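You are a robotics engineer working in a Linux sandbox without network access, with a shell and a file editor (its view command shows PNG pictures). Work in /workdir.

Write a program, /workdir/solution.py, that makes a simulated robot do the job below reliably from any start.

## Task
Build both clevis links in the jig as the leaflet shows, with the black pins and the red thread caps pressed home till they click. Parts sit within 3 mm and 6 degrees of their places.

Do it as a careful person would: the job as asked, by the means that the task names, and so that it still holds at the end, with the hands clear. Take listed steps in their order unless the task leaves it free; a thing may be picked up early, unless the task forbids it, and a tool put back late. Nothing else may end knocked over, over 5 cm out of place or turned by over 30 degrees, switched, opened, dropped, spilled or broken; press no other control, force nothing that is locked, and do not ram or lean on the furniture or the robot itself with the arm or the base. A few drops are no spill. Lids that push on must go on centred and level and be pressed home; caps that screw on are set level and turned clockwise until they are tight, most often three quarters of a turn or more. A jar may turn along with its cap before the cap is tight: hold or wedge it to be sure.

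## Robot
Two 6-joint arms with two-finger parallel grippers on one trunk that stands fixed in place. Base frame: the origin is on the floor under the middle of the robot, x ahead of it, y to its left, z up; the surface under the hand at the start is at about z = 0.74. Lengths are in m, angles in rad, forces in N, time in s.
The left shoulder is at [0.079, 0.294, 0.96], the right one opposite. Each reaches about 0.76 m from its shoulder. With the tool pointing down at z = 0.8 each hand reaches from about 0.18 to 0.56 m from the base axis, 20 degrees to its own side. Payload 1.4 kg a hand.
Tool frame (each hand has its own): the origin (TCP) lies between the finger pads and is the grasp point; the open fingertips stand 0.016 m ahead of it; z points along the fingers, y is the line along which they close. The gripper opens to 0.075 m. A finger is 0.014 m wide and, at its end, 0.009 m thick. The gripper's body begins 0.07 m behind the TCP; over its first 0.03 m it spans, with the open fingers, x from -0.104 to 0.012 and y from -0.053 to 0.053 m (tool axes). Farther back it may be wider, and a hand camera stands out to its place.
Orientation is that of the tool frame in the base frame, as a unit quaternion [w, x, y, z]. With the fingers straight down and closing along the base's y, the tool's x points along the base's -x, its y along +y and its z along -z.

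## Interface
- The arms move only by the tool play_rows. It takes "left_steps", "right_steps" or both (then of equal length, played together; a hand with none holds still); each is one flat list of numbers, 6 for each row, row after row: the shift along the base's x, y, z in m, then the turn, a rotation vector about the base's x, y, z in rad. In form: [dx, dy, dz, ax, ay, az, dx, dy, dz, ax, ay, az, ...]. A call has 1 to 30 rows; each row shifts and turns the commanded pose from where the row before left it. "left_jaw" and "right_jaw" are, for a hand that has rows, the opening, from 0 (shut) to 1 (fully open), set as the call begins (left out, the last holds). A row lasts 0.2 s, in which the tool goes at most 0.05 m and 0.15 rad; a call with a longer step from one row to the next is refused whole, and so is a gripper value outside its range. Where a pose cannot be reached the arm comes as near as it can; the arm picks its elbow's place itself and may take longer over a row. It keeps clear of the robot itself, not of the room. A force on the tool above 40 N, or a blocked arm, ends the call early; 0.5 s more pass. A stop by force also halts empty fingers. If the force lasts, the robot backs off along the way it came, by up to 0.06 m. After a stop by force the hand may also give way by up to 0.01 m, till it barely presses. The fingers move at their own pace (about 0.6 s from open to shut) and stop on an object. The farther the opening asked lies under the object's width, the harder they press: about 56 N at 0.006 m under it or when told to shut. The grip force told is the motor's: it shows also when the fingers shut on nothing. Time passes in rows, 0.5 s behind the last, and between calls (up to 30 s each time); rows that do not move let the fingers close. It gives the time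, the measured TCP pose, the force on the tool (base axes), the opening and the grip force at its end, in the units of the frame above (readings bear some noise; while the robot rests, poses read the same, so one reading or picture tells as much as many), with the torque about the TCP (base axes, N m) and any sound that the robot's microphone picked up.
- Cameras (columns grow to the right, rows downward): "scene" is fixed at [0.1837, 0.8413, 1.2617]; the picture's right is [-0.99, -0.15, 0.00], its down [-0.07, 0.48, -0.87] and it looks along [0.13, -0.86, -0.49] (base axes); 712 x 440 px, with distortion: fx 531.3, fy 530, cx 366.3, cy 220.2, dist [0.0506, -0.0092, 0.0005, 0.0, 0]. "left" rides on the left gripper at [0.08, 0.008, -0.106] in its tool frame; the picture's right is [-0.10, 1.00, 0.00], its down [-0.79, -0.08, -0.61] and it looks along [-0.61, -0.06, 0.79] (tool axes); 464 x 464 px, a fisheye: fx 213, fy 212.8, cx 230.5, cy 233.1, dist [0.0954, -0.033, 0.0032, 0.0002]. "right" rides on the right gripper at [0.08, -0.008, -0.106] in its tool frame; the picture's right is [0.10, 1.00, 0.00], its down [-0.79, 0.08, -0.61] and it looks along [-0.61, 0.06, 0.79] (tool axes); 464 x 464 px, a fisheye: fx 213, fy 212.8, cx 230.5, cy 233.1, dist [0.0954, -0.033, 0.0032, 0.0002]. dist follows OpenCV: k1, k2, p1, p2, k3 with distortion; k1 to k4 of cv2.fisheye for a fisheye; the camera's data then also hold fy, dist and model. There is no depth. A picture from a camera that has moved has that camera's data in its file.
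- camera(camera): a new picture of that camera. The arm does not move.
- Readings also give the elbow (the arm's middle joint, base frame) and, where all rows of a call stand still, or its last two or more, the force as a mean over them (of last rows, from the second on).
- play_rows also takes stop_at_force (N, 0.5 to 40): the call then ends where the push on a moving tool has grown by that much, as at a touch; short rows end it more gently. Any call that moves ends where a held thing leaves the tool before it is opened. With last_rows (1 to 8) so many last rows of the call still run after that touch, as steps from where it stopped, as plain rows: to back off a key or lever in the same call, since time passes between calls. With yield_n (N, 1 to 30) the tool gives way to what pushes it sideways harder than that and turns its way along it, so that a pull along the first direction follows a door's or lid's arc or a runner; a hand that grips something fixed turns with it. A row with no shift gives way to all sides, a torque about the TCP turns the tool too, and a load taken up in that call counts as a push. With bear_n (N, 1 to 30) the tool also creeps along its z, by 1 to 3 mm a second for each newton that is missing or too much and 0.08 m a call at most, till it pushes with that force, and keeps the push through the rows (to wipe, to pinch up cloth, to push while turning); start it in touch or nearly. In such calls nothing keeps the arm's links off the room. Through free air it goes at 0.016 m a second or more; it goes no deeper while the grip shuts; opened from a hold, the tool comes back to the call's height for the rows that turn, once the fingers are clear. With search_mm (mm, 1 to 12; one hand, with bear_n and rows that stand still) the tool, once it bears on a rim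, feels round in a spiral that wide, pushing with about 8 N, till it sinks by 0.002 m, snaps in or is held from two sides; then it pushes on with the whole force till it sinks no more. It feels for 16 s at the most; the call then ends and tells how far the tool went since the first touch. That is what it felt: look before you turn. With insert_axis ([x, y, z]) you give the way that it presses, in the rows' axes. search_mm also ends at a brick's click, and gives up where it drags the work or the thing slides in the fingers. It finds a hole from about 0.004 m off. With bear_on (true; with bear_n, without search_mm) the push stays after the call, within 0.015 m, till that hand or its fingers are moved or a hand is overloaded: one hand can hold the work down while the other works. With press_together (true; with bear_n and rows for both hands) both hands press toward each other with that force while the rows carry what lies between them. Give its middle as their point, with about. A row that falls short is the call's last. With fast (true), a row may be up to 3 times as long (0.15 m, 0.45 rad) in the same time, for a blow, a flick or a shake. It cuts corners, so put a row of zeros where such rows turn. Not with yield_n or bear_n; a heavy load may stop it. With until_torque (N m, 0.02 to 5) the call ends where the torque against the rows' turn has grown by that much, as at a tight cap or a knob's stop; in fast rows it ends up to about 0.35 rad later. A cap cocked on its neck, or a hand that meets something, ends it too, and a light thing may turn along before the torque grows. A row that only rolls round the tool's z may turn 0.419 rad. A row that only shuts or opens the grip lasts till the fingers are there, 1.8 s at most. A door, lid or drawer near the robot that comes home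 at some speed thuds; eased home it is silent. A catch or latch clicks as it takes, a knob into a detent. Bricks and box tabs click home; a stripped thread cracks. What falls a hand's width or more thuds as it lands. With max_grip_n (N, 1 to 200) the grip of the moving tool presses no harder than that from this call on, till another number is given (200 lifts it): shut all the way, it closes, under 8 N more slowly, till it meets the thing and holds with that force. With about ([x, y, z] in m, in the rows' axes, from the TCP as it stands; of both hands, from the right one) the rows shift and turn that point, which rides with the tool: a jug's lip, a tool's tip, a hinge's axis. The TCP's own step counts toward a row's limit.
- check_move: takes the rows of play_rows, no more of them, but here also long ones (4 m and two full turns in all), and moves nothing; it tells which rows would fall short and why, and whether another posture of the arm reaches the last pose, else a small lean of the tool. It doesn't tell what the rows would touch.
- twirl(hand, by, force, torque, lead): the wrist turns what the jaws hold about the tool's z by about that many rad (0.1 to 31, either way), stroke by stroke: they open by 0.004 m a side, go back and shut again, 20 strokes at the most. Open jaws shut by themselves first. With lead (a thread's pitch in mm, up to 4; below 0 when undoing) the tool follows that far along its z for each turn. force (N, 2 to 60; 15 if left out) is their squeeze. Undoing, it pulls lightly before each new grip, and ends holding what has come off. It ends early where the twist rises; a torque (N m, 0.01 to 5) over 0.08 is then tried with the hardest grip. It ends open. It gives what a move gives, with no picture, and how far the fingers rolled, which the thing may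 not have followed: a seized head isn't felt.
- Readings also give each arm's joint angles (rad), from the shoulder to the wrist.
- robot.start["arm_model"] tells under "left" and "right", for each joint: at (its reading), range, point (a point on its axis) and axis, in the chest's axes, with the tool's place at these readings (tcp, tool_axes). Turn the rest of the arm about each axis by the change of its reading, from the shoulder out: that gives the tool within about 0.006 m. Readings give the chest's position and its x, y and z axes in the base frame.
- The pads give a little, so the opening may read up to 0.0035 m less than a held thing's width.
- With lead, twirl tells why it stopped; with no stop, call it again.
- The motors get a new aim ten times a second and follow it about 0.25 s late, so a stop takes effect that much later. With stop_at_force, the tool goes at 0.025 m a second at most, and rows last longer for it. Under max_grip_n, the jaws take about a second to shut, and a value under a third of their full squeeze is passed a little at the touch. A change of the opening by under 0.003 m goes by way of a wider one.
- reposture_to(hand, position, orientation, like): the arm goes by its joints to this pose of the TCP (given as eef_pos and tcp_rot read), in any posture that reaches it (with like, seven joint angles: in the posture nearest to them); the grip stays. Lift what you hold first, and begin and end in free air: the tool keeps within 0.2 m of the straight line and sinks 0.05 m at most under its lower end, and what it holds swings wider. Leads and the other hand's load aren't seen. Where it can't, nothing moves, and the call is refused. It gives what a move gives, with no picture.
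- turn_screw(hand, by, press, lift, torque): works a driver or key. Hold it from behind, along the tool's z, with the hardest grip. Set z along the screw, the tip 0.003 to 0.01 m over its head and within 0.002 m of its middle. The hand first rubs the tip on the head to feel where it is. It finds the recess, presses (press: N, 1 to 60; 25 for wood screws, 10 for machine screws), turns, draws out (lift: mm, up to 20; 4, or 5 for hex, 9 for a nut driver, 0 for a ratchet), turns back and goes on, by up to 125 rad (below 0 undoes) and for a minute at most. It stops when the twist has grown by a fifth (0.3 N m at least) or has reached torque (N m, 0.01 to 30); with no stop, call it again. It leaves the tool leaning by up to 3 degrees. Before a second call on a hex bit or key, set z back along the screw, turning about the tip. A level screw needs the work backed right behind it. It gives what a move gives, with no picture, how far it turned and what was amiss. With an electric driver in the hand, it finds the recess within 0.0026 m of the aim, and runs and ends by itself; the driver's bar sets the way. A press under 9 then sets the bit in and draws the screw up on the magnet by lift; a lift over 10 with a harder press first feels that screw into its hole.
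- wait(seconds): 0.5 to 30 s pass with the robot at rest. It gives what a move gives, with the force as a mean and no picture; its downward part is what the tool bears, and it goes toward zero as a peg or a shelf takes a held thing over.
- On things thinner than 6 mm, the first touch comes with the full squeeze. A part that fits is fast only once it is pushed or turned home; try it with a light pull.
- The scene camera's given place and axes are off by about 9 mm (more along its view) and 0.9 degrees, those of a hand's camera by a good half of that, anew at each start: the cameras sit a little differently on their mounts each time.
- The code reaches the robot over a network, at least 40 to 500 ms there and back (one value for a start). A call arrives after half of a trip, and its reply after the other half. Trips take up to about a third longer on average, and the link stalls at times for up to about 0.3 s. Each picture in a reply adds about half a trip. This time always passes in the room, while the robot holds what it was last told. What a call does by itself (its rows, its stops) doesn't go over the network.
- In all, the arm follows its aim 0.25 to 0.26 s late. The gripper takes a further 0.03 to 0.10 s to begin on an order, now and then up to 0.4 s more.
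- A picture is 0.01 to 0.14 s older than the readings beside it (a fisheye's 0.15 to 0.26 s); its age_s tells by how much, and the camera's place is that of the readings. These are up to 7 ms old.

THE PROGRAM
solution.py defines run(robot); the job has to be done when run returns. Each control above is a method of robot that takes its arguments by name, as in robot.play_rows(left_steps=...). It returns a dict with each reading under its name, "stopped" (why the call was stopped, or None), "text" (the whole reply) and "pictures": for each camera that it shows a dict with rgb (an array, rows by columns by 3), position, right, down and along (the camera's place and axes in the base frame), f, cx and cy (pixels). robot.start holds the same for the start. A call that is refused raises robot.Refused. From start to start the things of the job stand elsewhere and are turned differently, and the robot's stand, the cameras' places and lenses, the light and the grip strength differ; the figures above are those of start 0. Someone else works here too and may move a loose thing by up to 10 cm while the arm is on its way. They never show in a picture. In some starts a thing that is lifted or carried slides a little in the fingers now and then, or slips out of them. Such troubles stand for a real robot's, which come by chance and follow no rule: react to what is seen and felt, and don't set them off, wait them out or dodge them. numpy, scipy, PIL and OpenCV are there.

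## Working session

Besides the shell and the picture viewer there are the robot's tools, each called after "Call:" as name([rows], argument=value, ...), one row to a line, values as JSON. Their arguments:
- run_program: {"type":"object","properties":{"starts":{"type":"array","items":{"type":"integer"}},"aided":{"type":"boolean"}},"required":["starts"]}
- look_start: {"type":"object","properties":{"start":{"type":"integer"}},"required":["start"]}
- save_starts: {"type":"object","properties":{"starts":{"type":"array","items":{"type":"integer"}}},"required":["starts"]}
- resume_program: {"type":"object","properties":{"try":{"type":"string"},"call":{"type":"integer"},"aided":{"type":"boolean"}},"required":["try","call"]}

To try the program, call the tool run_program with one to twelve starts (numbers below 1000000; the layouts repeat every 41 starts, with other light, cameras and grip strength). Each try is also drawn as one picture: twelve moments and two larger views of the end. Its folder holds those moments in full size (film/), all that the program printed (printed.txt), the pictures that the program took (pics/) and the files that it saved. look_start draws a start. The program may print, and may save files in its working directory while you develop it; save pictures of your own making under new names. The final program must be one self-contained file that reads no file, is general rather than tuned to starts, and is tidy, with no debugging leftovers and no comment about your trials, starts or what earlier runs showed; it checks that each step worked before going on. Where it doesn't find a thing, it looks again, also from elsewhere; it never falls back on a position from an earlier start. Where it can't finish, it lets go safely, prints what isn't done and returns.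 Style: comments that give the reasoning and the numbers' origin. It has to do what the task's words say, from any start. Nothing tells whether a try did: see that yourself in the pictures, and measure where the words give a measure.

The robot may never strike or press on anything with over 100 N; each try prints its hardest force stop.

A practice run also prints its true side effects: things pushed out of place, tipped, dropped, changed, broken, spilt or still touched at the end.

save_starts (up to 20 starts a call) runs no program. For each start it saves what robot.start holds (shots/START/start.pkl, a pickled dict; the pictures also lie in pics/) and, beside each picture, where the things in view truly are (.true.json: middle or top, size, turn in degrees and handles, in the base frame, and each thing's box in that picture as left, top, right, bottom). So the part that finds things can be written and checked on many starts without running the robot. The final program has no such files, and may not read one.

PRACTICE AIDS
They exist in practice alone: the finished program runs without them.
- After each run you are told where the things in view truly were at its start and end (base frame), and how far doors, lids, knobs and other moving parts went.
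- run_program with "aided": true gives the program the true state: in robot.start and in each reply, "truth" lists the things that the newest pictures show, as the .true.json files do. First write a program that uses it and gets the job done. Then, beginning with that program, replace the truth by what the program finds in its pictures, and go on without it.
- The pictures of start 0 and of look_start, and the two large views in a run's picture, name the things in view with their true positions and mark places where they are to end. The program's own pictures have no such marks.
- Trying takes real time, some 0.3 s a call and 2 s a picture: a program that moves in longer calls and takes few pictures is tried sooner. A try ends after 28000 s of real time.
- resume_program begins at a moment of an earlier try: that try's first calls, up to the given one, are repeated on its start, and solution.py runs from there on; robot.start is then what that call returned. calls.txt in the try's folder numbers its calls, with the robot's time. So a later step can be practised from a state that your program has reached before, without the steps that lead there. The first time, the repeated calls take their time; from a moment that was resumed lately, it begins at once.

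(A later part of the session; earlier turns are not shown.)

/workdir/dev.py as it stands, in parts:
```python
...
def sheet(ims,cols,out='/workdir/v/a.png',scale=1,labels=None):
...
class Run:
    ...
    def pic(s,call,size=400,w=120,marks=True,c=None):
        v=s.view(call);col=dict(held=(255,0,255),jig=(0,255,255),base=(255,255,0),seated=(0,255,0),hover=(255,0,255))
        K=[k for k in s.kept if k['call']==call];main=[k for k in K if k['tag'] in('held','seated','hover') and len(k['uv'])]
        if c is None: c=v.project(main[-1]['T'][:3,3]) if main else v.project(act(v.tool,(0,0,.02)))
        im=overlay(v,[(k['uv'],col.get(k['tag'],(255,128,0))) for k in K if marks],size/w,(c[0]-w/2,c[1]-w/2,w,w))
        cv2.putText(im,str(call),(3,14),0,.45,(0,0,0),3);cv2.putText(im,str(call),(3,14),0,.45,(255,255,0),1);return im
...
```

View /workdir/runs/022_start79/film.png

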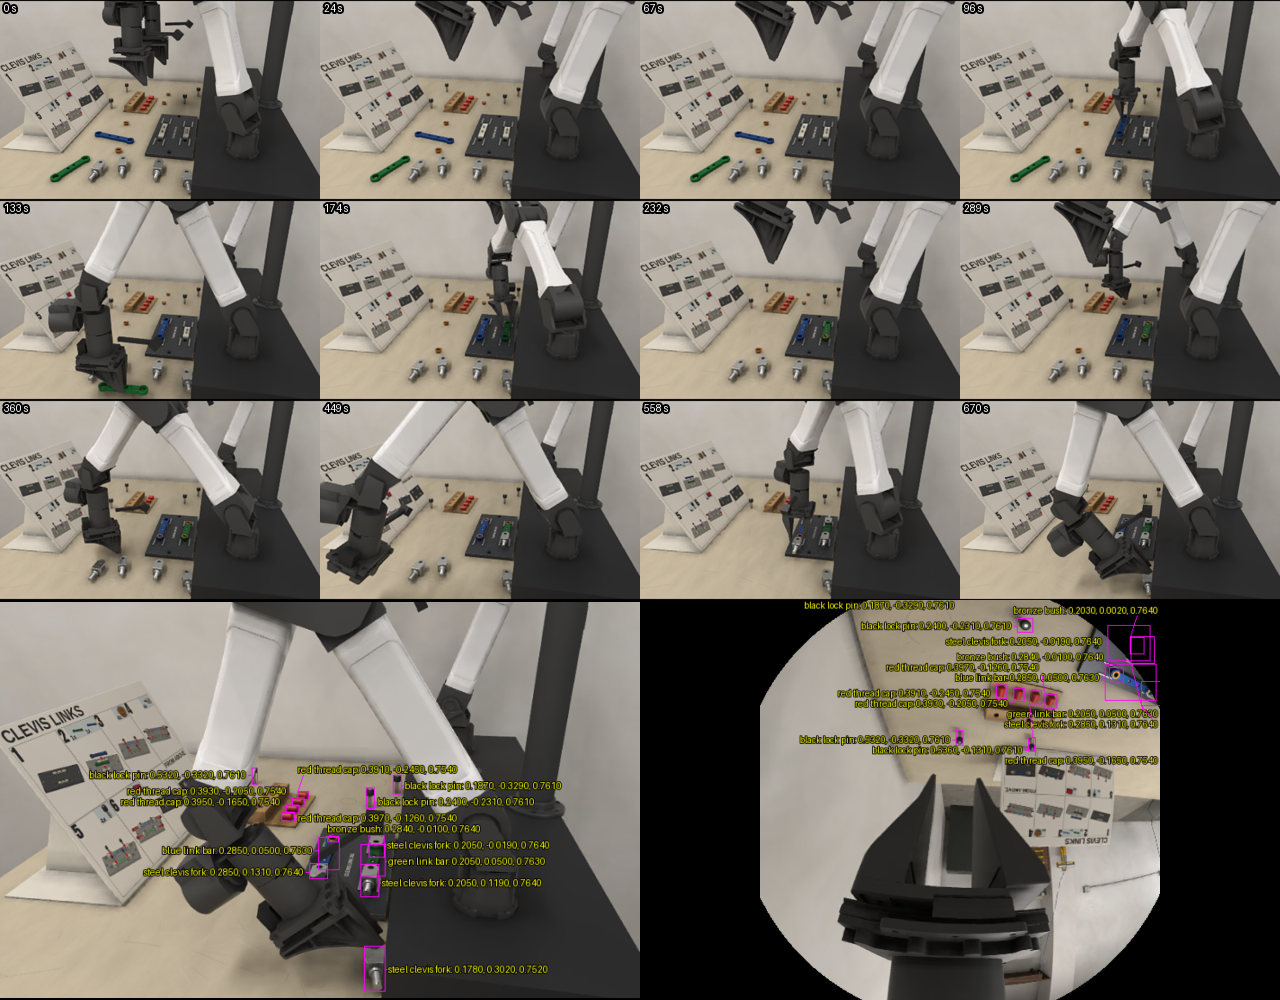

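```bash
cd /workdir && W=190 ./lg 22 41 194 310 " (held|jig|base|carry|spot) " | cut -c1-170
```

```text
 194  337 SEATED m0.91 s0.75 l111 [ 0.44 -0.23 -0.24 -0.45 0.44 -0. ] [1.66 1.64]
 194  337 HOME ('bush', 'blue', -1)
 194  337 MOVE ('bush', 'green', -1) right cost 3.2 w20 [ 0.19 -0.11 0.75] -10/0/-20 direct
 194  337 lookout -10/0/-20 parallax 35 steep 27
 196  340 first [ 0.08 0.27 -0. 0.09 0.07 -0. ] True
 199  344 hover [-0.12 0.05 -0.28 0.09 0.07 0. ] m0.87 s0.63 l106
 199  344 hover [-0.61 0.13 -0.56 0.1 0.07 0. ] m1.00 s0.72 l34
 202  350 settle [0.79 0.31 0.9 ] 6.09
 204  354 settle [0.22 0.59 0.69] 6.09
 205  355 width 18.20 20.00 [ 0.13 0. -0.68 -0. -0.02 0. ]
 212  364 GAUGE gap -0.8 tips 3.5 dip 0.96 [ 0.23 0.97 -1.4 ]
 216  371 settle [-0.18 0.19 0.35] 5.00
 217  372 REGRIP [-4.1 0. 17.22] 18.20
 220  375 GAUGE gap 0.5 tips 5.8 dip 0.96 [ 0.53 0.7 -0.59]
 223  380 SLID? [-0.04 -0.08 0.24 0.62 -0.11 0.29] m0.84>0.82 s0.64>0.64
 223  380 line_up [-0.36 0.48 0.54] [-0.04 -0.15 -0.21]
 224  382 advance [0. 0. 1.4] [ 0.41 -0.84 5.12] []
 225  384 press 2 [-1.3 -0.93 4.23 -0.21 0.37 0.32] []
 229  388 SEATED m0.94 s0.74 l112 [ 0.05 0.25 2.03 -0.17 0.15 0.01] [1.68 1.7 ]
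 229  388 PUSH right -30/0/-18 9.40
 234  398 settle [ 0.3 0.64 -0.33] 5.00
 236  401 press 6 [ 0.06 -2.36 0.32 -0.52 0.05 0.36] []
 237  402 felt 3.12
 239  404 SEATED m0.97 s0.77 l83 [-0.16 -0.45 3.6 -0.03 -0.03 -0.04] [1.75 1.75]
 239  404 PUSH right -30/0/-18 9.40
 244  414 settle [-0.55 -0.53 -0.25] 5.00
 246  417 press 6 [-0.56 -3.92 -0.75 -0.49 -0.37 0.21] []
 247  418 felt 3.22
 249  420 SEATED m0.97 s0.75 l80 [ 0.03 -0.5 3.21 -0.03 0.2 0.01] [1.72 1.72]
 251  422 SEATED m1.00 s0.83 l117 [ 0.09 -0.7 3.76 0.07 -0.07 0. ] [1.83 1.83]
 251  422 STUCK ('bush', 'green', -1) 3.76
 251  422 MOVE ('bush', 'blue', 1) left cost 0.5 w20 [0.51 0.01 0.75] -140/0/-10 direct
 252  427 lookout -140/0/-10 parallax 34 steep 17
 254  432 rack m0.77 l524 [-4.21 0.73 0.75 0.65 0.72 -0.92]
 254  432 first [0. 0. 0. 0. 0. 0.] False
 254  432 REPLAN
 256  437 rack m0.91 l159 [ 4.48 -0.03 -0.02 -0.07 -0.06 1.21]
 256  437 search bush [0.51 0.01 0.75] left ['fork', 'fork', 'fork', 'fork', 'pin', 'pin', 'pin', 'cap', 'cap', 'cap', 'cap', 'pin', 'bush', 'bush']
 256  437 MOVE ('bush', 'blue', 1) left cost 0.5 w20 [0.51 0.01 0.75] -140/0/-10 direct
 256  437 lookout -140/0/-10 parallax 34 steep 17
 258  446 rack m0.85 l523 [-4.17 -0.57 0.88 -0. 0.49 -1.2 ]
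 258  446 first [0. 0. 0. 0. 0. 0.] False
 258  446 REPLAN
 260  452 rack m0.91 l160 [ 3.99 0.54 -0.05 -0.11 -0.06 1.19]
 260  452 search bush [0.51 0.01 0.75] left ['fork', 'fork', 'fork', 'fork', 'pin', 'pin', 'pin', 'cap', 'cap', 'cap', 'cap', 'pin', 'bush', 'bush']
 260  452 MOVE ('bush', 'blue', 1) left cost 1.8 w20 [0.51 0.01 0.75] 70/0/-10 direct
 260  452 lookout 75/0/-10 parallax 34 steep 17
 262  462 rack m0.00 l0 [0. 0. 0. 0. 0. 0.]
 262  462 first [-1.15 0.03 -0. -0.02 -0.02 -0. ] True
 265  468 hover [-0. -0.01 -0.01 -0.02 -0.02 -0. ] m1.00 s0.79 l118
 265  468 hover [ 0.45 0.61 -0.46 -0.16 0.06 0. ] m0.87 s0.67 l116
 268  474 settle [-2.3 1.21 -2.68] 6.07
 270  478 settle [-0.81 1.1 -2.69] 6.07
 272  482 settle [0.56 0.19 0.97] 6.07
 273  484 width 18.50 20.00 [-0.19 -0. -1.02 -0. -0.09 0. ]
 281  496 GAUGE gap -0.7 tips 3.3 dip 0.92 [ 0.71 -0.84 -1.56]
 285  503 settle [0.86 0.04 0.39] 5.00
 286  504 REGRIP [-1.95 0. 18.52] 18.40
 289  507 GAUGE gap 0.5 tips 6.8 dip 0.92 [ 1.21 0.21 -0.57]
 292  512 line_up [ 0.56 -0.36 0.69] [-0. -0.01 0.37]
 293  514 advance [0. 0. 1.4] [-0.04 -0.7 4.26] []
 294  516 press 2 [ 0.62 -0.01 3.96 0.28 -0.24 0.11] []
 298  519 SEATED m0.87 s0.78 l120 [ 0.05 -0.11 -0.88 -0.04 0.29 -0.01] [1.65 1.65]
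 298  519 HOME ('bush', 'blue', 1)
 298  519 MOVE ('bush', 'blue', 1) left cost 3.0 w20 [0.2 0.05 0.77] -40/0/-20 via [0.42 0. 0.75]
 298  519 lookout -45/0/-10 parallax 36 steep 31
 300  532 first [ 0. 0. 0. 0. -0. 0.] False
 300  532 REPLAN
 302  537 search bush [0.2 0.05 0.77] left ['fork', 'fork', 'fork', 'fork', 'pin', 'pin', 'pin', 'cap', 'cap', 'cap', 'cap', 'pin']
 304  543 search bush [0.15 0.05 0.74] left ['fork', 'fork', 'fork', 'fork', 'pin', 'pin', 'pin', 'cap', 'cap', 'cap', 'cap', 'pin']
 306  554 search bush [0.2 0.05 0.77] left ['fork', 'fork', 'fork', 'fork', 'pin', 'pin', 'pin', 'cap', 'cap', 'cap', 'cap', 'pin']
 308  560 search bush [0.2 0.05 0.77] left ['fork', 'fork', 'fork', 'fork', 'pin', 'pin', 'pin', 'cap', 'cap', 'cap', 'cap', 'pin']
 308  560 NO MOVE bush [('bush', 'green', -1)] []
 310  566 search bush [0.2 0.05 0.77] left ['fork', 'fork', 'fork', 'fork', 'pin', 'pin', 'pin', 'cap', 'cap', 'cap', 'cap', 'pin']
```

```bash
cd /workdir && cat src/65_look.py; cat exp/t60.py
```

```text
# ---------------------------------------------------------------- looking for things with either hand

SEARCH_POINTS = np.array([(x, y, TABLE) for y in (-0.38, -0.22, -0.07, 0.07, 0.22, 0.38) for x in (0.15, 0.3, 0.46, 0.62)])
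# Axes of the tool for looking, and where in them the camera has a free view past the fingers.
LOOKING = np.array([tool_axes(yaw * DEG, tilt * DEG) for yaw in range(-105, 106, 15) for tilt in range(-20, 51, 10)])
SIGHTS = np.array([far * unit((-np.tan(ahead * DEG), aside, 1))
                   for far in (0.175, 0.2, 0.23) for ahead in (-7, 6, 18, 28) for aside in (-0.5, 0, 0.5)])


class Station:
    """Both arms, and what they have seen and heard."""

    def __init__(self, robot):
        self.calibration, self.sounds, self.world = Calibration(), [], None
        self.handled = set()                # the kinds of which one has been in a hand
        self.patience = 160                 # so many more pictures may be spent on searching
        self.arms = {hand: Arm(robot, hand, self.calibration, self.sounds) for hand in HANDS}
        # The hand that starts farther from the middle is the first to make room.
        self.active = max(HANDS, key=lambda hand: abs(self.arms[hand].read[1, 3]))

    def room(self):
        if self.world:
            return self.world.room()
        # Until the table has been seen, the hands keep high over it and away from its far end and sides.
        walls = np.zeros(MAP_SIZE, np.float32)
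        walls[470:] = walls[:, :200] = walls[:, -200:] = 2
        return Room([(Shape().piece(box((100, 700), (-600, 600), (740, 800))), np.eye(4))], walls)

    def park(self):
        self.arms[self.active].travel(own_side(self.active, *PARKING), self.room())

    def use(self, hand):
        """The hands cannot come within 0.2 m of each other, so one waits aside while the other works."""
        if self.active != hand:
            self.park()
        self.active = hand
        return self.arms[hand]

    def best_of(self, T, dislike, opening, room, hands=HANDS):
        """The hand and the index of the best of these ways (rows of tool poses); None if none can be had."""
        if not len(T):
            return None
        costs = {hand: dislike + 0.8 * (hand != self.active) + pose_costs(
            self.calibration, room, hand, T.reshape(-1, 4, 4), opening).reshape(len(T), -1).max(1) for hand in hands}
        hand = min(hands, key=lambda hand: costs[hand].min())
        return (hand, costs[hand].argmin()) if np.isfinite(costs[hand].min()) else None

    def survey(self, shift):
        views = []
        for hand in sorted(HANDS, key=lambda hand: hand == self.active):
            arm, own = self.use(hand), []
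            for *place, opening in SURVEY:
                arm.travel(pose(shift) @ own_side(hand, *place), self.room(), opening)
                own.append(arm.look())
            if arm.table_colour is None:
                arm.table_colour = table_colour(own)
                for view in own:
                    view.balance(arm.table_colour)
            views += own
        return views

    def look_round(self):
        """Find the jig, calibrate the arms on it and note the loose parts."""
        views = []
        for shift in ((0, 0, 0), (0.02, 0, 0.04)):
            views += self.survey(shift)
            self.calibration.forget()
            if calibrate(self.calibration, views):
                self.world = World(self.calibration, views)
                self.world.notice(views)
                say("found", [part.kind for part in self.world.loose])  #dbg
                return
        raise Trouble("the jig was not found")

    def lookouts(self, point, axes, opening, room):
        """Tool poses with these axes from which the camera sees a point: the poses, their lines of sight,
        and how little they are liked."""
        R, own = np.repeat(axes, len(SIGHTS), 0), np.tile(SIGHTS, (len(axes), 1))
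        sights = (R @ own[..., None])[..., 0]
        T = pose(point - sights - R @ EYE, R)
        tips = fingers(T, opening)[:, :16]
        clear = ((room.gap(room.wide, tips) > 0.015) & (tips[..., 2].min(1) > TABLE + 0.05)
                 & ~SLAB.hides(point, point - sights, 0.014))
        behind = room.gap(room.near, point - sights[:, None] * np.linspace(0.1, 0.5, 12)[:, None]) < 0
        flat = np.maximum(np.arccos(-unit(sights)[:, 2]) / DEG - 35, 0)
        dislike = 3 * behind + 0.04 * flat + 10 * np.linalg.norm(own, axis=1) + 4 * np.abs(own[:, 1])
        return T[clear], unit(sights[clear]), dislike[clear]

    def view_of(self, point, yaw):
        """A picture of a spot from 0.2 m off, about along yaw; None if no hand gets there."""
        room = self.room()
        T, sights, dislike = self.lookouts(point, LOOKING, 0.02, room)
        # The spot is wanted in the open middle of the picture, 25 degrees from straight down.
        wish = rot(2, yaw) @ (0.42, 0, -0.91)
        dislike += 3 * np.linalg.norm(sights - wish, axis=1) + 2 * np.linalg.norm(T[:, :3, :3] @ (-0.35, 0, 0.94) - sights, axis=1)
        best = self.best_of(T, dislike, 0.02, room)
        if best:
            arm = self.use(best[0])
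            arm.travel(T[best[1]], room, 0.02)
            return arm.look()

    def search(self, kind, spots):
        """Look at these (point, yaw) in turn, until one more part of this kind is known."""
        count = len(self.world.parts(kind))
        for point, yaw in spots[:self.patience]:
            self.patience -= 1
            view = self.view_of(np.r_[point[:2], TABLE], yaw)
            if view:
                self.world.notice([view], around(point, 0.15), kind if kind in self.handled else None)
                say("search", kind, np.array(point), view.hand, [part.kind for part in self.world.loose])  #dbg
            if len(self.world.parts(kind)) > count:
                return True
            count = len(self.world.parts(kind))
        return False

    def find_again(self, part, point, start=None):
        """Forget where a part was thought to lie, and look for it round a point, or on its way there from start."""
        world = self.world
        world.loose = [other for other in world.loose if other is not part]
        known = world.parts(part.kind)
        under_slab = [(np.array([0.15, point[1], TABLE]), 0)] * int(point[0] < 0.28)
        way = [] if start is None else np.linspace(point, start, int(np.linalg.norm(start - point) / 0.17) + 2)[1:]
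        if not self.search(part.kind, [(point, 0)] + [(spot, 0) for spot in way] + under_slab + [(point, 1), (point, -1)]):
            world.hints[part.kind].append((9, point))
        for other in world.parts(part.kind):
            if other not in known:
                other.failures = part.failures + 1

    def search_table(self, kind, yaw):
        """Look for a missing part: first at the likely spots, then all over the table."""
        hints = [point for _, point in sorted(self.world.hints[kind], key=lambda hint: -hint[0])[:4]]
        self.world.hints[kind] = []
        if kind == "cap" and self.world.rack is not None:
            hints.append(self.world.rack[:3, 3])
        # The grid is gone through from the side of the best hint, so that the hands change over only once.
        side = 1 if hints and hints[0][1] > 0 else -1
        return self.search(kind, [(point, yaw) for point in hints + list(SEARCH_POINTS[::-side])])
# truth of things near the jig at each picture in a range: only changes
exec(open('/workdir/dev.py').read())
np.set_printoptions(precision=0)
R=Run(int(sys.argv[1]),int(sys.argv[2]));a,b=int(sys.argv[3]),int(sys.argv[4]);seen=[]
for c in sorted(R.pics):
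    if c>b: break
    for t in R.pics[c]['truth'] or []:
        p=np.array(t['centre'])*1000;n=t['name']
        new=not any(m==n and np.linalg.norm(p-q)<(float(sys.argv[5]) if len(sys.argv)>5 else 2) for m,q,cc in seen if c-cc<150)
        if new and c>=a: print(c,n.split()[0],p,t.get('tilt',''))
        seen.append((n,p,c))
```

```bash
cd /workdir && export OMP_NUM_THREADS=1 && python3 exp/t60.py 22 41 190 800 0.9 | grep -E "green|bronze" ; W=190 ./lg 22 41 220 252 " (held|carry|spot|settle) " | cut -c1-170; python3 - <<'E'
exec(open('/workdir/dev.py').read())
R=Run(22,41)
print([c for c in sorted(R.pics) if 215<c<310])
sheet([R.pic(c,320,110) for c in (223,229,231,239,249,251)]+[R.pic(c,320,250,c=(232,200)) for c in (300,302)],4)
E
```

```text
194 bronze [284.  40. 764.] 0
207 bronze [ 187. -113.  769.] 0
209 bronze [205.  75. 783.] 0
212 bronze [205.  75. 773.] 0
223 bronze [207.  53. 777.] 1
229 bronze [204.  52. 764.] 0
229 bronze [206. 148. 764.] 0
239 bronze [207. 148. 764.] 0
249 bronze [203.  52. 764.] 0
275 bronze [503.   6. 764.] 1
278 bronze [286. 138. 782.] 1
281 bronze [285. 138. 773.] 1
289 bronze [285. 137. 773.] 0
292 bronze [285. 161. 778.] 1
298 bronze [284.  41. 764.] 0
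298 bronze [286. 161. 764.] 0
481 bronze [284.  40. 764.] 0
481 bronze [285. 160. 764.] 0
494 bronze [286. 159. 764.] 0
601 bronze [204.  52. 764.] 0
601 bronze [205. 147. 764.] 0
640 bronze [285.  39. 764.] 0
640 bronze [285. 159. 764.] 0
715 bronze [205. 148. 764.] 0
776 bronze [285. 160. 764.] 0
778 bronze [285.  40. 764.] 0
 220  375 jig m0.69 l822 [ 0.24 -0.3 -0.08 -0.08 0.01 -0.19] [0.15 0.17 0.31]
 220  375 base m0.70 l415 [ 0.03 -0.19 0.05 -0.05 -0.01 0.78] green
 220  375 GAUGE gap 0.5 tips 5.8 dip 0.96 [ 0.53 0.7 -0.59]
 223  380 jig m0.63 l840 [ 0.05 -0.15 0.37 -0.07 -0.01 0.02] [0.15 0.19 0.37]
 223  380 SLID? [-0.04 -0.08 0.24 0.62 -0.11 0.29] m0.84>0.82 s0.64>0.64
 223  380 base m0.70 l431 [ 0.13 -0.29 0.02 -0.08 -0.04 0.82] green
 223  380 line_up [-0.36 0.48 0.54] [-0.04 -0.15 -0.21]
 224  382 advance [0. 0. 1.4] [ 0.41 -0.84 5.12] []
 225  384 press 2 [-1.3 -0.93 4.23 -0.21 0.37 0.32] []
 229  388 jig m0.62 l832 [-0.02 0.18 0.18 -0.13 0.05 -0.04] [0.16 0.21 0.41]
 229  388 base m0.71 l432 [-0.2 0.01 -0.04 -0.12 -0.02 -1.17] green
 229  388 SEATED m0.94 s0.74 l112 [ 0.05 0.25 2.03 -0.17 0.15 0.01] [1.68 1.7 ]
 229  388 PUSH right -30/0/-18 9.40
 231  390 jig m0.92 l600 [-0.32 -0.01 0.28 -0.15 0.02 0.08] [0.15 0.18 0.32]
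 231  390 base m0.70 l446 [-0.42 -0.01 -0.06 -0.09 0.01 -1.15] green
 236  401 press 6 [ 0.06 -2.36 0.32 -0.52 0.05 0.36] []
 237  402 felt 3.12
 239  404 jig m0.91 l586 [-0.16 -0.29 0.55 -0.1 0.05 0.02] [0.16 0.19 0.36]
 239  404 base m0.70 l401 [-0.05 -0.07 0. -0.11 -0.03 -1.75] green
 239  404 SEATED m0.97 s0.77 l83 [-0.16 -0.45 3.6 -0.03 -0.03 -0.04] [1.75 1.75]
 239  404 PUSH right -30/0/-18 9.40
 241  406 jig m0.91 l592 [-0.67 0.08 0.28 -0.11 0.07 0.08] [0.16 0.18 0.33]
 241  406 base m0.69 l430 [-0.05 -0.08 -0. -0.08 -0.03 -1.72] green
 246  417 press 6 [-0.56 -3.92 -0.75 -0.49 -0.37 0.21] []
 247  418 felt 3.22
 249  420 jig m0.92 l570 [-0.12 -0.46 0.34 -0.17 0.15 -0.04] [0.16 0.2 0.36]
 249  420 base m0.72 l397 [-0.04 0.15 -0.03 -0.11 -0.02 -1.9 ] green
 249  420 SEATED m0.97 s0.75 l80 [ 0.03 -0.5 3.21 -0.03 0.2 0.01] [1.72 1.72]
 251  422 jig m0.77 l975 [ 0.19 -0.07 -0.04 0.05 0.23 0.17] [0.13 0.15 0.33]
 251  422 base m0.73 l445 [-0.19 0.08 -0.02 -0.16 -0.02 -1.54] green
 251  422 SEATED m1.00 s0.83 l117 [ 0.09 -0.7 3.76 0.07 -0.07 0. ] [1.83 1.83]
 251  422 STUCK ('bush', 'green', -1) 3.76
 251  422 MOVE ('bush', 'blue', 1) left cost 0.5 w20 [0.51 0.01 0.75] -140/0/-10 direct
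 252  427 lookout -140/0/-10 parallax 34 steep 17
[220, 223, 229, 231, 239, 241, 249, 251, 254, 256, 258, 260, 262, 265, 275, 278, 281, 289, 292, 298, 300, 302, 304, 306, 308]
```

View /workdir/v/a.png

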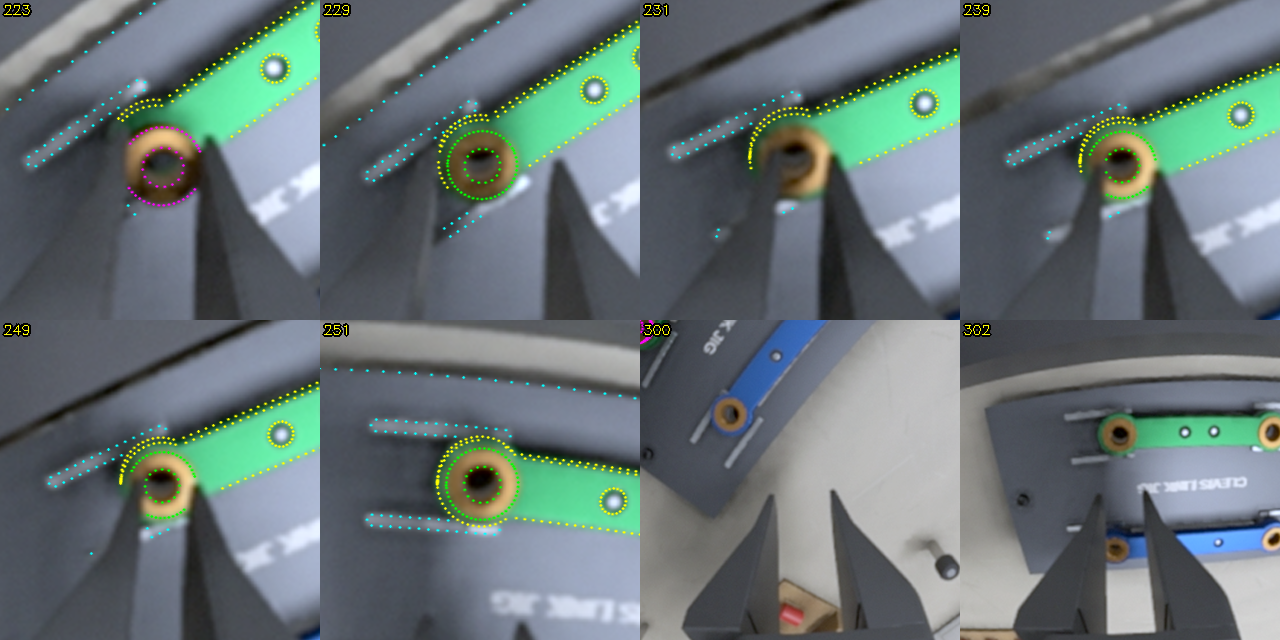

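```bash
cd /workdir && export OMP_NUM_THREADS=1 && W=190 ./lg 22 55 256 316 " (held|jig|base|carry|spot) " | cut -c1-170;  python3 exp/t60.py 22 55 256 440 1.5 | grep -E "steel|green"; W=190 ./lg 22 55 394 440 " (held|jig|base|carry|spot) " | cut -c1-190
```

```text
 256  463 SEATED m0.92 s0.78 l112 [ 0.3 -0.25 0.63 0.41 0.21 -0.01] [1.7 1.69]
 256  463 HOME ('bush', 'green', 1)
 256  463 MOVE ('fork', 'green', 1) left cost 2.0 w70 [0.28 0.36 0.75] -36/0/-24 direct
 257  468 lookout -30/0/-20 parallax 41 steep 37
 259  471 first [-0.93 0.71 -0.04 0.23 0.14 -0.08] True
 262  477 hover [-0.05 0.15 -0.22 0.1 0. -0.05] m0.92 s0.67 l422
 262  477 hover [ 0.27 -1.06 -0.39 0.15 -0.1 -0.28] m0.86 s0.63 l314
 265  484 settle [ 0.8 -0.27 -0.84] 4.72
 267  488 settle [ 1.9 0.64 -0.84] 4.72
 269  493 settle [-0.28 -0.46 -1.84] 4.72
 270  494 width 68.70 69.80 [-0.8 -0. 1.65 0. -0.01 -0. ]
 276  503 line_up [-0.46 -4.52 -0.8 ] [-1.45 -7.58 1.35]
 278  507 line_up [-2.38 -0.8 3. ] [-0.9 6.27 -1.23]
 280  510 line_up [ 0.54 0.15 -3.22] [ 0.14 -6.98 1.29]
 282  514 line_up [-0.74 0.16 3.64] [-0.47 6.62 -1.41]
 283  516 advance [43 0 0] [42.18 0.68 -0.03] []
 284  517 advance [42.18 0. -2. ] [41.98 1.03 -0.24] []
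 287  521 PUSH left 0/0/-25 42.18
 289  524 SEATED m0.83 s0.72 l396 [41.52 1.74 0.19 0.28 0.59 1.07] [1.02 1.02 0.97 1.55 1.55 1.54]
 292  532 settle [ 0.01 -0.29 0.4 ] 5.00
 294  538 press 2 [-3.02 25.98 1.05 6.26 0.21 -3.58] []
 295  539 felt 31.46
 297  541 SEATED m0.96 s0.75 l320 [28.79 0.35 0.23 1.25 0.78 7.58] [1. 1. 1.72 1.68 1.71 1.68]
 297  541 PUSH left 0/0/-25 42.18
 299  544 SEATED m0.93 s0.77 l387 [28.67 0.06 0.23 -0.16 1. 8.14] [0.98 0.99 1.65 1.69 1.69 1.65]
 302  553 settle [ 1.58 -0.7 -0.6 ] 5.00
 304  559 press 2 [-11.77 25.91 3.64 6.05 2.26 -3.37] []
 305  560 felt 30.78
 307  562 SEATED m0.43 s0.34 l382 [32.33 -0.41 0.14 1.19 0.32 0.95] [0.89 0.9 0.85 0.75 0.77 0.77]
 309  565 SEATED m0.47 s0.50 l497 [32.83 -0.75 -0.04 0.03 -0.19 2.06] [1.11 1.1 1.03 0.97 0.97 0.97]
 311  569 SEATED m0.54 s0.38 l404 [32.27 -0.7 -0.13 -0.67 0.27 1.35] [0.94 0.91 0.89 0.91 0.92 0.92]
 313  574 SEATED m0.42 s0.40 l453 [32.64 -0.4 0.01 0.77 -0.09 1.59] [1.07 1.07 0.98 0.8 0.81 0.82]
 315  578 search fork [0.2 0.1 0.76] left ['fork', 'fork', 'fork', 'pin', 'pin', 'pin', 'pin', 'cap', 'cap', 'cap', 'cap', 'fork']
 315  578 MOVE ('fork', 'blue', 1) left cost 0.0 w24 [0.3 0.24 0.75] -82/0/0 direct
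 315  578 lookout -82/0/0 parallax 35 steep 7
272 steel [301. 377. 772.] 90
274 steel [203. 164. 770.] 90
276 steel [208. 163. 767.] 91
278 steel [206. 162. 770.] 90
280 steel [203. 164. 765.] 89
282 steel [205. 163. 771.] 90
297 steel [202. 150. 764.] 90
307 steel [196. 152. 764.] 90
330 steel [297. 259. 775.] 90
332 steel [284. 175. 769.] 92
334 steel [285. 172. 765.] 91
336 steel [285. 175. 766.] 91
344 steel [285. 164. 764.] 90
352 steel [285. 131. 764.] 90
367 steel [366. 314. 773.] 90
370 steel [279. -80. 764.] 91
372 steel [285. -78. 764.] 91
374 steel [286. -80. 764.] 91
376 steel [285. -74. 764.] 91
386 steel [285. -67. 764.] 90
394 steel [285. -32. 764.] 90
 394  733 SEATED m0.79 s0.69 l463 [-3.92 0.47 -0.2 0.95 0.14 0.08] [1.48 1.48 0.84 0.78 0.65]
 394  733 HOME ('fork', 'blue', -1)
 394  733 MOVE ('fork', 'green', -1) left cost 17.2 w24 [0.19 0.31 0.75] -60/1/-25 via [0.38 0.22 0.75]
 394  733 lookout -60/1/-25 parallax 30 steep 32
 396  744 first [ 0.04 2.19 -0.04 0.31 -0.19 0.57] True
 399  751 hover [ 0.51 -0.75 1.6 -0.09 -0.1 -0.01] m0.86 s0.49 l343
 399  751 hover [ 0.34 -1.53 1.34 -0.3 -0.07 -0.01] m0.85 s0.65 l295
 400  753 TEXT ["left hand out of reach, approached as far as the arm can: row 3 (row 3: the arm would meet the robot's body; short by 0.009 m and 0.0 rad)"]
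 401  754 TEXT ["left hand out of reach, approached as far as the arm can: row 1 (row 1: the arm would meet the robot's body; short by 0.011 m and 0.0 rad)"]
 401  754 TROUBLE the left arm fell short of a pose
 406  761 search fork [0.18 0.33 0.75] left ['pin', 'pin', 'pin', 'pin', 'cap', 'cap', 'cap', 'cap', 'fork', 'fork']
 406  761 MOVE ('fork', 'green', 1) right cost 13.4 w12 [0.21 0.13 0.76] 118/20/32 direct
 407  775 lookout 90/0/30 parallax 40 steep 23
 409  780 first [-3.18 -0.39 1.79 -3.66 6.07 -2.16] True
 412  785 hover [ 0.03 -0.21 0.47 -0.14 0.16 -0.09] m0.77 s0.73 l542
 412  785 hover [-3.18 -0.81 3.46 -1.1 0.83 -0.46] m0.75 s0.44 l437
 414  788 TEXT ["right hand out of reach, approached as far as the arm can: row 2 (row 2: the arm would meet the robot's body; short by 0.004 m and 0.0 rad)"]
 415  789 TEXT ["right hand out of reach, approached as far as the arm can: row 1 (row 1: the arm would meet the robot's body; short by 0.005 m and 0.0 rad)"]
 415  789 settle [-2.8 1.79 -7.02] -0.25
 416  790 TEXT ["right hand out of reach, approached as far as the arm can: row 1 (row 1: the arm would meet the robot's body; short by 0.009 m and 0.017 rad)"]
 417  791 TEXT ["right hand out of reach, approached as far as the arm can: row 1 (row 1: the arm would meet the robot's body; short by 0.003 m and 0.0 rad)"]
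 417  791 settle [-2.7 1.8 -7.02] -0.25
 418  792 TEXT ["right hand out of reach, approached as far as the arm can: row 1 (row 1: the arm would meet the robot's body; short by 0.009 m and 0.017 rad)"]
 419  793 TEXT ["right hand out of reach, approached as far as the arm can: row 1 (row 1: the arm would meet the robot's body; short by 0.003 m and 0.0 rad)"]
 419  793 settle [-2.42 1.63 -5.32] -0.25
 420  794 TEXT ["right hand out of reach, approached as far as the arm can: row 1 (row 1: the arm would meet the robot's body; short by 0.007 m and 0.017 rad)"]
 421  795 TEXT ["right hand out of reach, approached as far as the arm can: row 1 (row 1: the arm would meet the robot's body; short by 0.003 m and 0.0 rad)"]
 421  795 settle [-2.42 1.63 -5.32] -0.25
 421  795 TROUBLE the fingers do not get down to the fork
 422  796 TEXT ["right hand out of reach, approached as far as the arm can: row 1 (row 1: the arm would meet the robot's body; short by 0.003 m and 0.0 rad)"]
 424  799 TEXT ["right hand out of reach, approached as far as the arm can: row 2 (row 2: the arm would meet the robot's body; short by 0.009 m and 0.0 rad)"]
 424  799 TROUBLE again the right arm fell short of a pose
 427  802 TEXT ["right hand out of reach, approached as far as the arm can: row 1 (row 1: the arm would meet the robot's body; short by 0.014 m and 0.0 rad)"]
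 427  802 TROUBLE again the right arm fell short of a pose
 430  805 TEXT ["right hand out of reach, approached as far as the arm can: row 1 (row 1: the arm would meet the robot's body; short by 0.012 m and 0.0 rad)"]
 430  805 TROUBLE again the right arm fell short of a pose
 430  805 MOVE ('pin', 'blue', 1) right cost 0.0 w17 [ 0.32 -0.22 0.76] -40/0/0 direct
 430  805 lookout -45/0/-10 parallax 44 steep 17
 431  808 TEXT ["right hand out of reach, approached as far as the arm can: row 1 (row 1: the arm would meet the robot's body; short by 0.03 m and 0.0 rad)"]
 432  809 TEXT ["right hand out of reach, approached as far as the arm can: row 1 (row 1: the arm would meet the robot's body; short by 0.033 m and 0.0 rad)"]
 432  809 TROUBLE the right arm fell short of a pose
 437  819 rack m0.96 l326 [-2.61 -0.03 -0.26 0.36 -0.35 -0.37]
 437  819 orient [ 0.38 -0.13 0.76] 9.00 0.59 True
 437  819 orient [ 0.38 -0.17 0.76] 8.99 0.63 True
 437  819 orient [ 0.38 -0.21 0.76] 8.99 0.65 True
 437  819 orient [ 0.38 -0.25 0.76] 9.00 0.64 True
 437  819 search pin [ 0.32 -0.22 0.78] right ['pin', 'pin', 'pin', 'cap', 'cap', 'cap', 'cap', 'fork', 'fork', 'pin']
 437  819 MOVE ('pin', 'blue', -1) right cost 0.0 w17 [ 0.4 -0.41 0.76] -20/0/0 direct
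 437  819 lookout -20/0/0 parallax 42 steep 27
 439  826 first [ 4.29 2.38 -0. 0.4 -0.58 -0. ] True
```

```bash
cd /workdir && export OMP_NUM_THREADS=1 && W=190 ./lg 22 66 152 330 " (held|jig|base|carry|spot|settle|hover|lookout|rack) " | cut -c1-130;  python3 exp/t60.py 22 66 152 330 2 | grep -E "bronze|blue"
```

```text
 152  236 SEATED m0.96 s0.75 l120 [-0.38 -0.16 1.76 0.07 0.03 -0.04] [1.71 1.71]
 152  236 HOME ('bush', 'green', 1)
 152  236 MOVE ('bush', 'blue', 1) right cost 0.0 w20 [ 0.3 -0.16 0.75] 20/0/0 direct
 154  239 first [ 0.31 0.86 -0. -0.01 0.02 -0. ] True
 163  254 width 19.00 20.00 [-0.77 -0. 0.35 -0. 0.07 0. ]
 165  255 SLID? [-0.85 -0.06 0.8 -0.88 -5.69 -0. ] m0.60>0.64 s0.44>0.45
 170  263 GAUGE gap 17.2 tips 22.2 dip 0.83 [ 4.38 6.7 15.29]
 173  268 line_up [-3.05 2.3 -2.08] [-0.47 0.52 -0.09]
 175  271 SLID? [ 1.01 -0.39 -3.14 0.64 -7.24 0.44] m0.47>0.57 s0.55>0.58
 175  271 line_up [-1.63 -0.53 -1.22] [-1.83 -0.5 0.17]
 177  274 SLID? [ 0.49 -0.15 -3.78 0.3 -8.33 0.07] m0.54>0.61 s0.57>0.60
 177  274 line_up [-0.2 1.05 -1.38] [ 1.63 0.91 -0.1 ]
 179  277 SLID? [ 1.24 -0.36 -2.78 0.56 -6.81 0.45] m0.53>0.58 s0.53>0.55
 179  277 line_up [ 0.72 0.38 -1.27] [ 0.13 -0.01 0.08]
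 180  279 advance [0. 0. 1.4] [ 1.11 -0.43 2.31] []
 181  281 press 2 [-1.63 -0.46 -4.95 -0.32 0.3 0.08] []
 185  284 SEATED m0.00 s0.00 l0 [ 0. 0. 0. -0. 0. -0.] [0. 0.]
 185  284 PUSH right -45/0/0 9.40
 192  300 press 6 [-0.9 -0.58 9.01 -0.04 -0.14 0.17] []
 193  301 felt 12.07
 195  303 SEATED m0.33 s0.26 l108 [-0.8 0.19 1.66 0.48 -1.08 0.01] [0.6 0.48]
 195  303 PUSH right -45/0/0 9.40
 202  315 press 6 [-0.1 0.48 8.91 0.22 -0.06 0.39] []
 203  316 felt 11.19
 205  318 SEATED m0.29 s0.29 l125 [ 0.04 0.13 6.14 -0.68 0.51 -0.01] [0.48 0.58]
 207  320 SEATED m0.23 s0.20 l118 [-0.22 0.18 4.88 -0.51 -0.06 -0. ] [0.48 0.44]
 209  324 SEATED m0.33 s0.32 l102 [-0.52 -0.99 -2.64 0.78 -0.06 -0.02] [0.65 0.51]
 211  328 SEATED m0.31 s0.23 l117 [ 0.21 0.01 4.11 -0.15 -0.01 0.03] [0.59 0.53]
 213  330 search bush [0.29 0.11 0.76] right ['bush', 'fork', 'fork', 'fork', 'fork', 'pin', 'pin', 'pin', 'cap', 'cap', 'cap', 'c
 215  335 orient [ 0.38 -0.13 0.76] 9.00 0.75 True
 215  335 orient [ 0.37 -0.17 0.76] 9.00 0.72 True
 215  335 orient [ 0.38 -0.09 0.76] 9.00 0.77 True
 215  335 search bush [ 0.29 -0.03 0.76] right ['bush', 'fork', 'fork', 'fork', 'fork', 'pin', 'pin', 'pin', 'cap', 'cap', 'cap', 
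 217  340 orient [ 0.37 -0.21 0.76] 9.00 0.72 True
 217  340 orient [ 0.38 -0.09 0.76] 9.00 0.66 True
 217  340 search bush [ 0.3 -0.16 0.76] right ['bush', 'fork', 'fork', 'fork', 'fork', 'pin', 'pin', 'pin', 'cap', 'cap', 'cap', '
 219  346 search bush [0.29 0.11 0.76] right ['bush', 'fork', 'fork', 'fork', 'fork', 'pin', 'pin', 'pin', 'cap', 'cap', 'cap', 'c
 221  352 search bush [0.29 0.11 0.76] right ['bush', 'fork', 'fork', 'fork', 'fork', 'pin', 'pin', 'pin', 'cap', 'cap', 'cap', 'c
 221  352 MOVE ('bush', 'blue', 1) right cost 0.0 w20 [ 0.46 -0.03 0.75] 130/0/0 direct
 223  361 first [0. 0. 0. 0. 0. 0.] False
 223  361 REPLAN
 225  368 orient [ 0.38 -0.13 0.76] 9.00 0.16 True
 225  368 orient [ 0.38 -0.17 0.76] 9.00 0.14 True
 225  368 orient [ 0.39 -0.09 0.76] 9.00 0.18 True
 225  368 search bush [ 0.46 -0.03 0.75] right ['fork', 'fork', 'fork', 'fork', 'pin', 'pin', 'pin', 'cap', 'cap', 'cap', 'cap', '
 227  372 orient [ 0.39 -0.09 0.76] 9.00 -0.23 True
 227  372 orient [ 0.38 -0.13 0.76] -9.00 0.23 True
 227  372 search bush [ 0.46 -0.03 0.75] right ['fork', 'fork', 'fork', 'fork', 'pin', 'pin', 'cap', 'cap', 'cap', 'bush', 'pin', 
 229  381 orient [ 0.38 -0.17 0.76] 9.00 -0.01 True
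 229  381 orient [ 0.39 -0.09 0.76] 9.00 0.02 True
 229  381 orient [ 0.38 -0.13 0.76] 9.00 0.01 True
 229  381 search bush [ 0.46 -0.03 0.75] right ['fork', 'fork', 'fork', 'fork', 'pin', 'pin', 'cap', 'cap', 'cap', 'bush', 'pin', 
 229  381 MOVE ('bush', 'blue', 1) right cost 0.0 w20 [ 0.46 -0.03 0.75] 80/0/0 direct
 231  389 first [-2.05 1.72 0. 0.01 0.13 -0. ] True
 242  408 width 18.80 20.00 [ 0.32 -0. -0.57 0. -0.01 -0. ]
 249  419 SLID? [-0.05 0.04 0.07 -0.07 -1.46 0.28] m0.59>0.63 s0.48>0.49
 249  419 GAUGE gap 17.7 tips 22.5 dip 0.85 [ 1.26 6.25 16.2 ]
 252  424 SLID? [ 3.12 0.4 -2.58 -0.38 -7.82 -0.82] m0.45>0.55 s0.49>0.52
 252  424 line_up [-1.94 2.16 -3.94] [-0.29 0.23 0.23]
 254  427 SLID? [ 0.09 -0.43 -1.09 0.57 -8. 0.69] m0.48>0.60 s0.47>0.48
 254  427 line_up [-0.54 -1.09 -1.33] [-0.81 -0.56 -0.09]
 256  430 SLID? [ 2.03 0.22 -2.67 -0.4 -4.38 -0.11] m0.36>0.48 s0.44>0.53
 256  430 line_up [-3. 1.59 -4.8 ] [-0.45 0.14 0.02]
 258  433 SLID? [ 0.45 -0.06 -1.28 -0.24 -2.7 0.5 ] m0.48>0.49 s0.51>0.52
 258  433 line_up [ 1.02 -1.39 1.9 ] [ 0.47 -0.21 0.08]
 259  436 advance [0. 0. 1.4] [ 1.3 -0.14 3.22] []
 260  437 press 2 [-1.73 -3.69 -4.47 -1.02 0.16 0.08] []
 264  441 SEATED m0.00 s0.00 l0 [ 0. 0. 0. -0. 0. 0.] [0. 0.]
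 264  441 PUSH right -45/0/0 9.40
 271  453 press 6 [-0.64 0.84 8.52 0.22 -0.12 -0.03] []
 272  454 felt 11.30
 274  456 SEATED m0.29 s0.28 l108 [-0.52 -0.07 2.35 0.6 -0.65 0. ] [0.57 0.5 ]
 274  456 PUSH right -45/0/0 9.40
 281  468 press 6 [-0.1 -0.12 8.85 0.03 -0.08 0.09] []
 282  469 felt 12.10
 284  470 SEATED m0.36 s0.28 l107 [-0.78 0.22 1.08 0.66 -1.11 -0.01] [0.63 0.48]
 286  473 SEATED m0.25 s0.20 l118 [-0.22 0.2 5.15 -0.62 -0.09 0. ] [0.48 0.45]
 288  476 SEATED m0.17 s0.16 l138 [-0.28 -0.28 9.67 0.37 -0.52 0.02] [0.63 0.33]
 290  480 SEATED m0.31 s0.27 l116 [ 0.1 0.07 3.53 0.26 -0.32 -0.03] [0.59 0.58]
 292  483 search bush [0.29 0.11 0.76] right ['fork', 'fork', 'fork', 'fork', 'pin', 'pin', 'cap', 'cap', 'cap', 'pin', 'cap', 'bu
 292  483 MOVE ('bush', 'blue', 1) right cost 0.1 w20 [0.24 0.12 0.76] 90/0/10 direct
 294  491 first [0. 0. 0. 0. 0. 0.] False
 294  491 REPLAN
 296  495 search bush [0.24 0.12 0.76] right ['fork', 'fork', 'fork', 'fork', 'pin', 'pin', 'cap', 'cap', 'cap', 'pin', 'cap', 'bu
 298  500 search bush [0.15 0.12 0.74] right ['fork', 'fork', 'fork', 'fork', 'pin', 'pin', 'cap', 'cap', 'cap', 'pin', 'cap', 'bu
 300  507 search bush [0.24 0.12 0.76] right ['fork', 'fork', 'fork', 'fork', 'pin', 'pin', 'cap', 'cap', 'cap', 'pin', 'cap', 'bu
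 302  512 search bush [0.24 0.12 0.76] right ['fork', 'fork', 'fork', 'fork', 'pin', 'pin', 'cap', 'cap', 'cap', 'pin', 'cap', 'bu
 302  512 NO MOVE bush [('bush', 'blue', 1), ('bush', 'blue', -1)] [array([[ 1. , 0. , -0. , 0.24], [ 0. , -1. , 0. , 0.12], [-0. 
 304  528 search bush [0.24 0.12 0.76] right ['fork', 'fork', 'fork', 'fork', 'pin', 'pin', 'cap', 'cap', 'cap', 'pin', 'cap', 'bu
 304  528 MOVE ('bush', 'blue', 1) right cost 0.9 w20 [0.24 0.12 0.76] 100/0/20 direct
 306  536 first [ 0.08 -0.78 -0. -0.05 -0.01 -0. ] True
 309  540 REPLAN
 311  544 search bush [0.24 0.12 0.76] right ['fork', 'fork', 'fork', 'fork', 'pin', 'pin', 'cap', 'cap', 'cap', 'pin', 'cap', 'bu
 311  544 MOVE ('bush', 'blue', 1) right cost 0.4 w20 [0.24 0.12 0.76] 60/0/0 direct
 313  550 first [0. 0. 0. 0. 0. 0.] False
 313  550 REPLAN
 315  555 search bush [0.24 0.12 0.76] right ['fork', 'fork', 'fork', 'fork', 'pin', 'pin', 'cap', 'cap', 'cap', 'pin', 'cap', 'bu
 317  562 search bush [0.15 0.12 0.74] right ['fork', 'fork', 'fork', 'fork', 'pin', 'pin', 'cap', 'cap', 'cap', 'pin', 'cap', 'bu
 319  570 search bush [0.24 0.12 0.76] right ['fork', 'fork', 'fork', 'fork', 'pin', 'pin', 'cap', 'cap', 'cap', 'pin', 'cap', 'bu
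 319  570 MOVE ('bush', 'blue', -1) left cost 1.5 w20 [0.3 0.11 0.76] 20/0/10 direct
 322  578 first [0. 0. 0. 0. 0. 0.] False
 322  578 REPLAN
 324  583 search bush [0.3 0.11 0.76] left ['fork', 'fork', 'fork', 'fork', 'pin', 'pin', 'cap', 'cap', 'cap', 'pin', 'cap', 'bush
 326  591 search bush [0.3 0.11 0.76] left ['fork', 'fork', 'fork', 'fork', 'pin', 'pin', 'cap', 'cap', 'cap', 'pin', 'cap', 'bush
 328  600 search bush [0.3 0.11 0.76] left ['fork', 'fork', 'fork', 'fork', 'pin', 'pin', 'cap', 'cap', 'cap', 'pin', 'cap', 'bush
 328  600 NO MOVE bush [('bush', 'blue', 1), ('bush', 'blue', -1)] [array([[ 1. , 0. , -0.02, 0.24], [ 0. , -1. , 0.01, 0.12], [-0
 330  617 search bush [0.29 0.11 0.76] left ['fork', 'fork', 'fork', 'fork', 'pin', 'pin', 'cap', 'cap', 'cap', 'pin', 'cap', 'bus
152 bronze [206.  97. 764.] 0
165 bronze [ 302. -163.  768.] 0
167 bronze [289.  96. 789.] 2
173 bronze [287.  99. 789.] 2
175 bronze [289. 100. 791.] 2
185 bronze [288. 100. 773.] 0
244 bronze [461. -33. 767.] 0
246 bronze [286.  94. 791.] 2
252 bronze [275. 113. 790.] 1
254 bronze [278. 115. 792.] 1
258 bronze [278. 116. 796.] 1
264 bronze [275. 113. 773.] 10
274 bronze [243. 124. 757.] 180
```

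```bash
cd /workdir && export OMP_NUM_THREADS=1 && python3 exp/t60.py 22 66 30 300 3 | grep -E "black|steel|blue|red"; python3 - <<'E'
exec(open('/workdir/dev.py').read())
R=Run(22,66)
print([c for c in sorted(R.pics) if 140<c<300])
sheet([R.pic(c,320,250) for c in (152,165,167,170,179,185,249,264)],4)
E
```

```text
43 blue [392.  59. 761.] 2
45 blue [284.  48. 777.] 1
47 blue [286.  48. 773.] 1
57 blue [285.  50. 763.] 0
[141, 144, 146, 152, 154, 157, 165, 167, 170, 173, 175, 177, 179, 185, 187, 195, 197, 205, 207, 209, 211, 213, 215, 217, 219, 221, 223, 225, 227, 229, 231, 234, 244, 246, 249, 252, 254, 256, 258, 264, 266, 274, 276, 284, 286, 288, 290, 292, 294, 296, 298]
```

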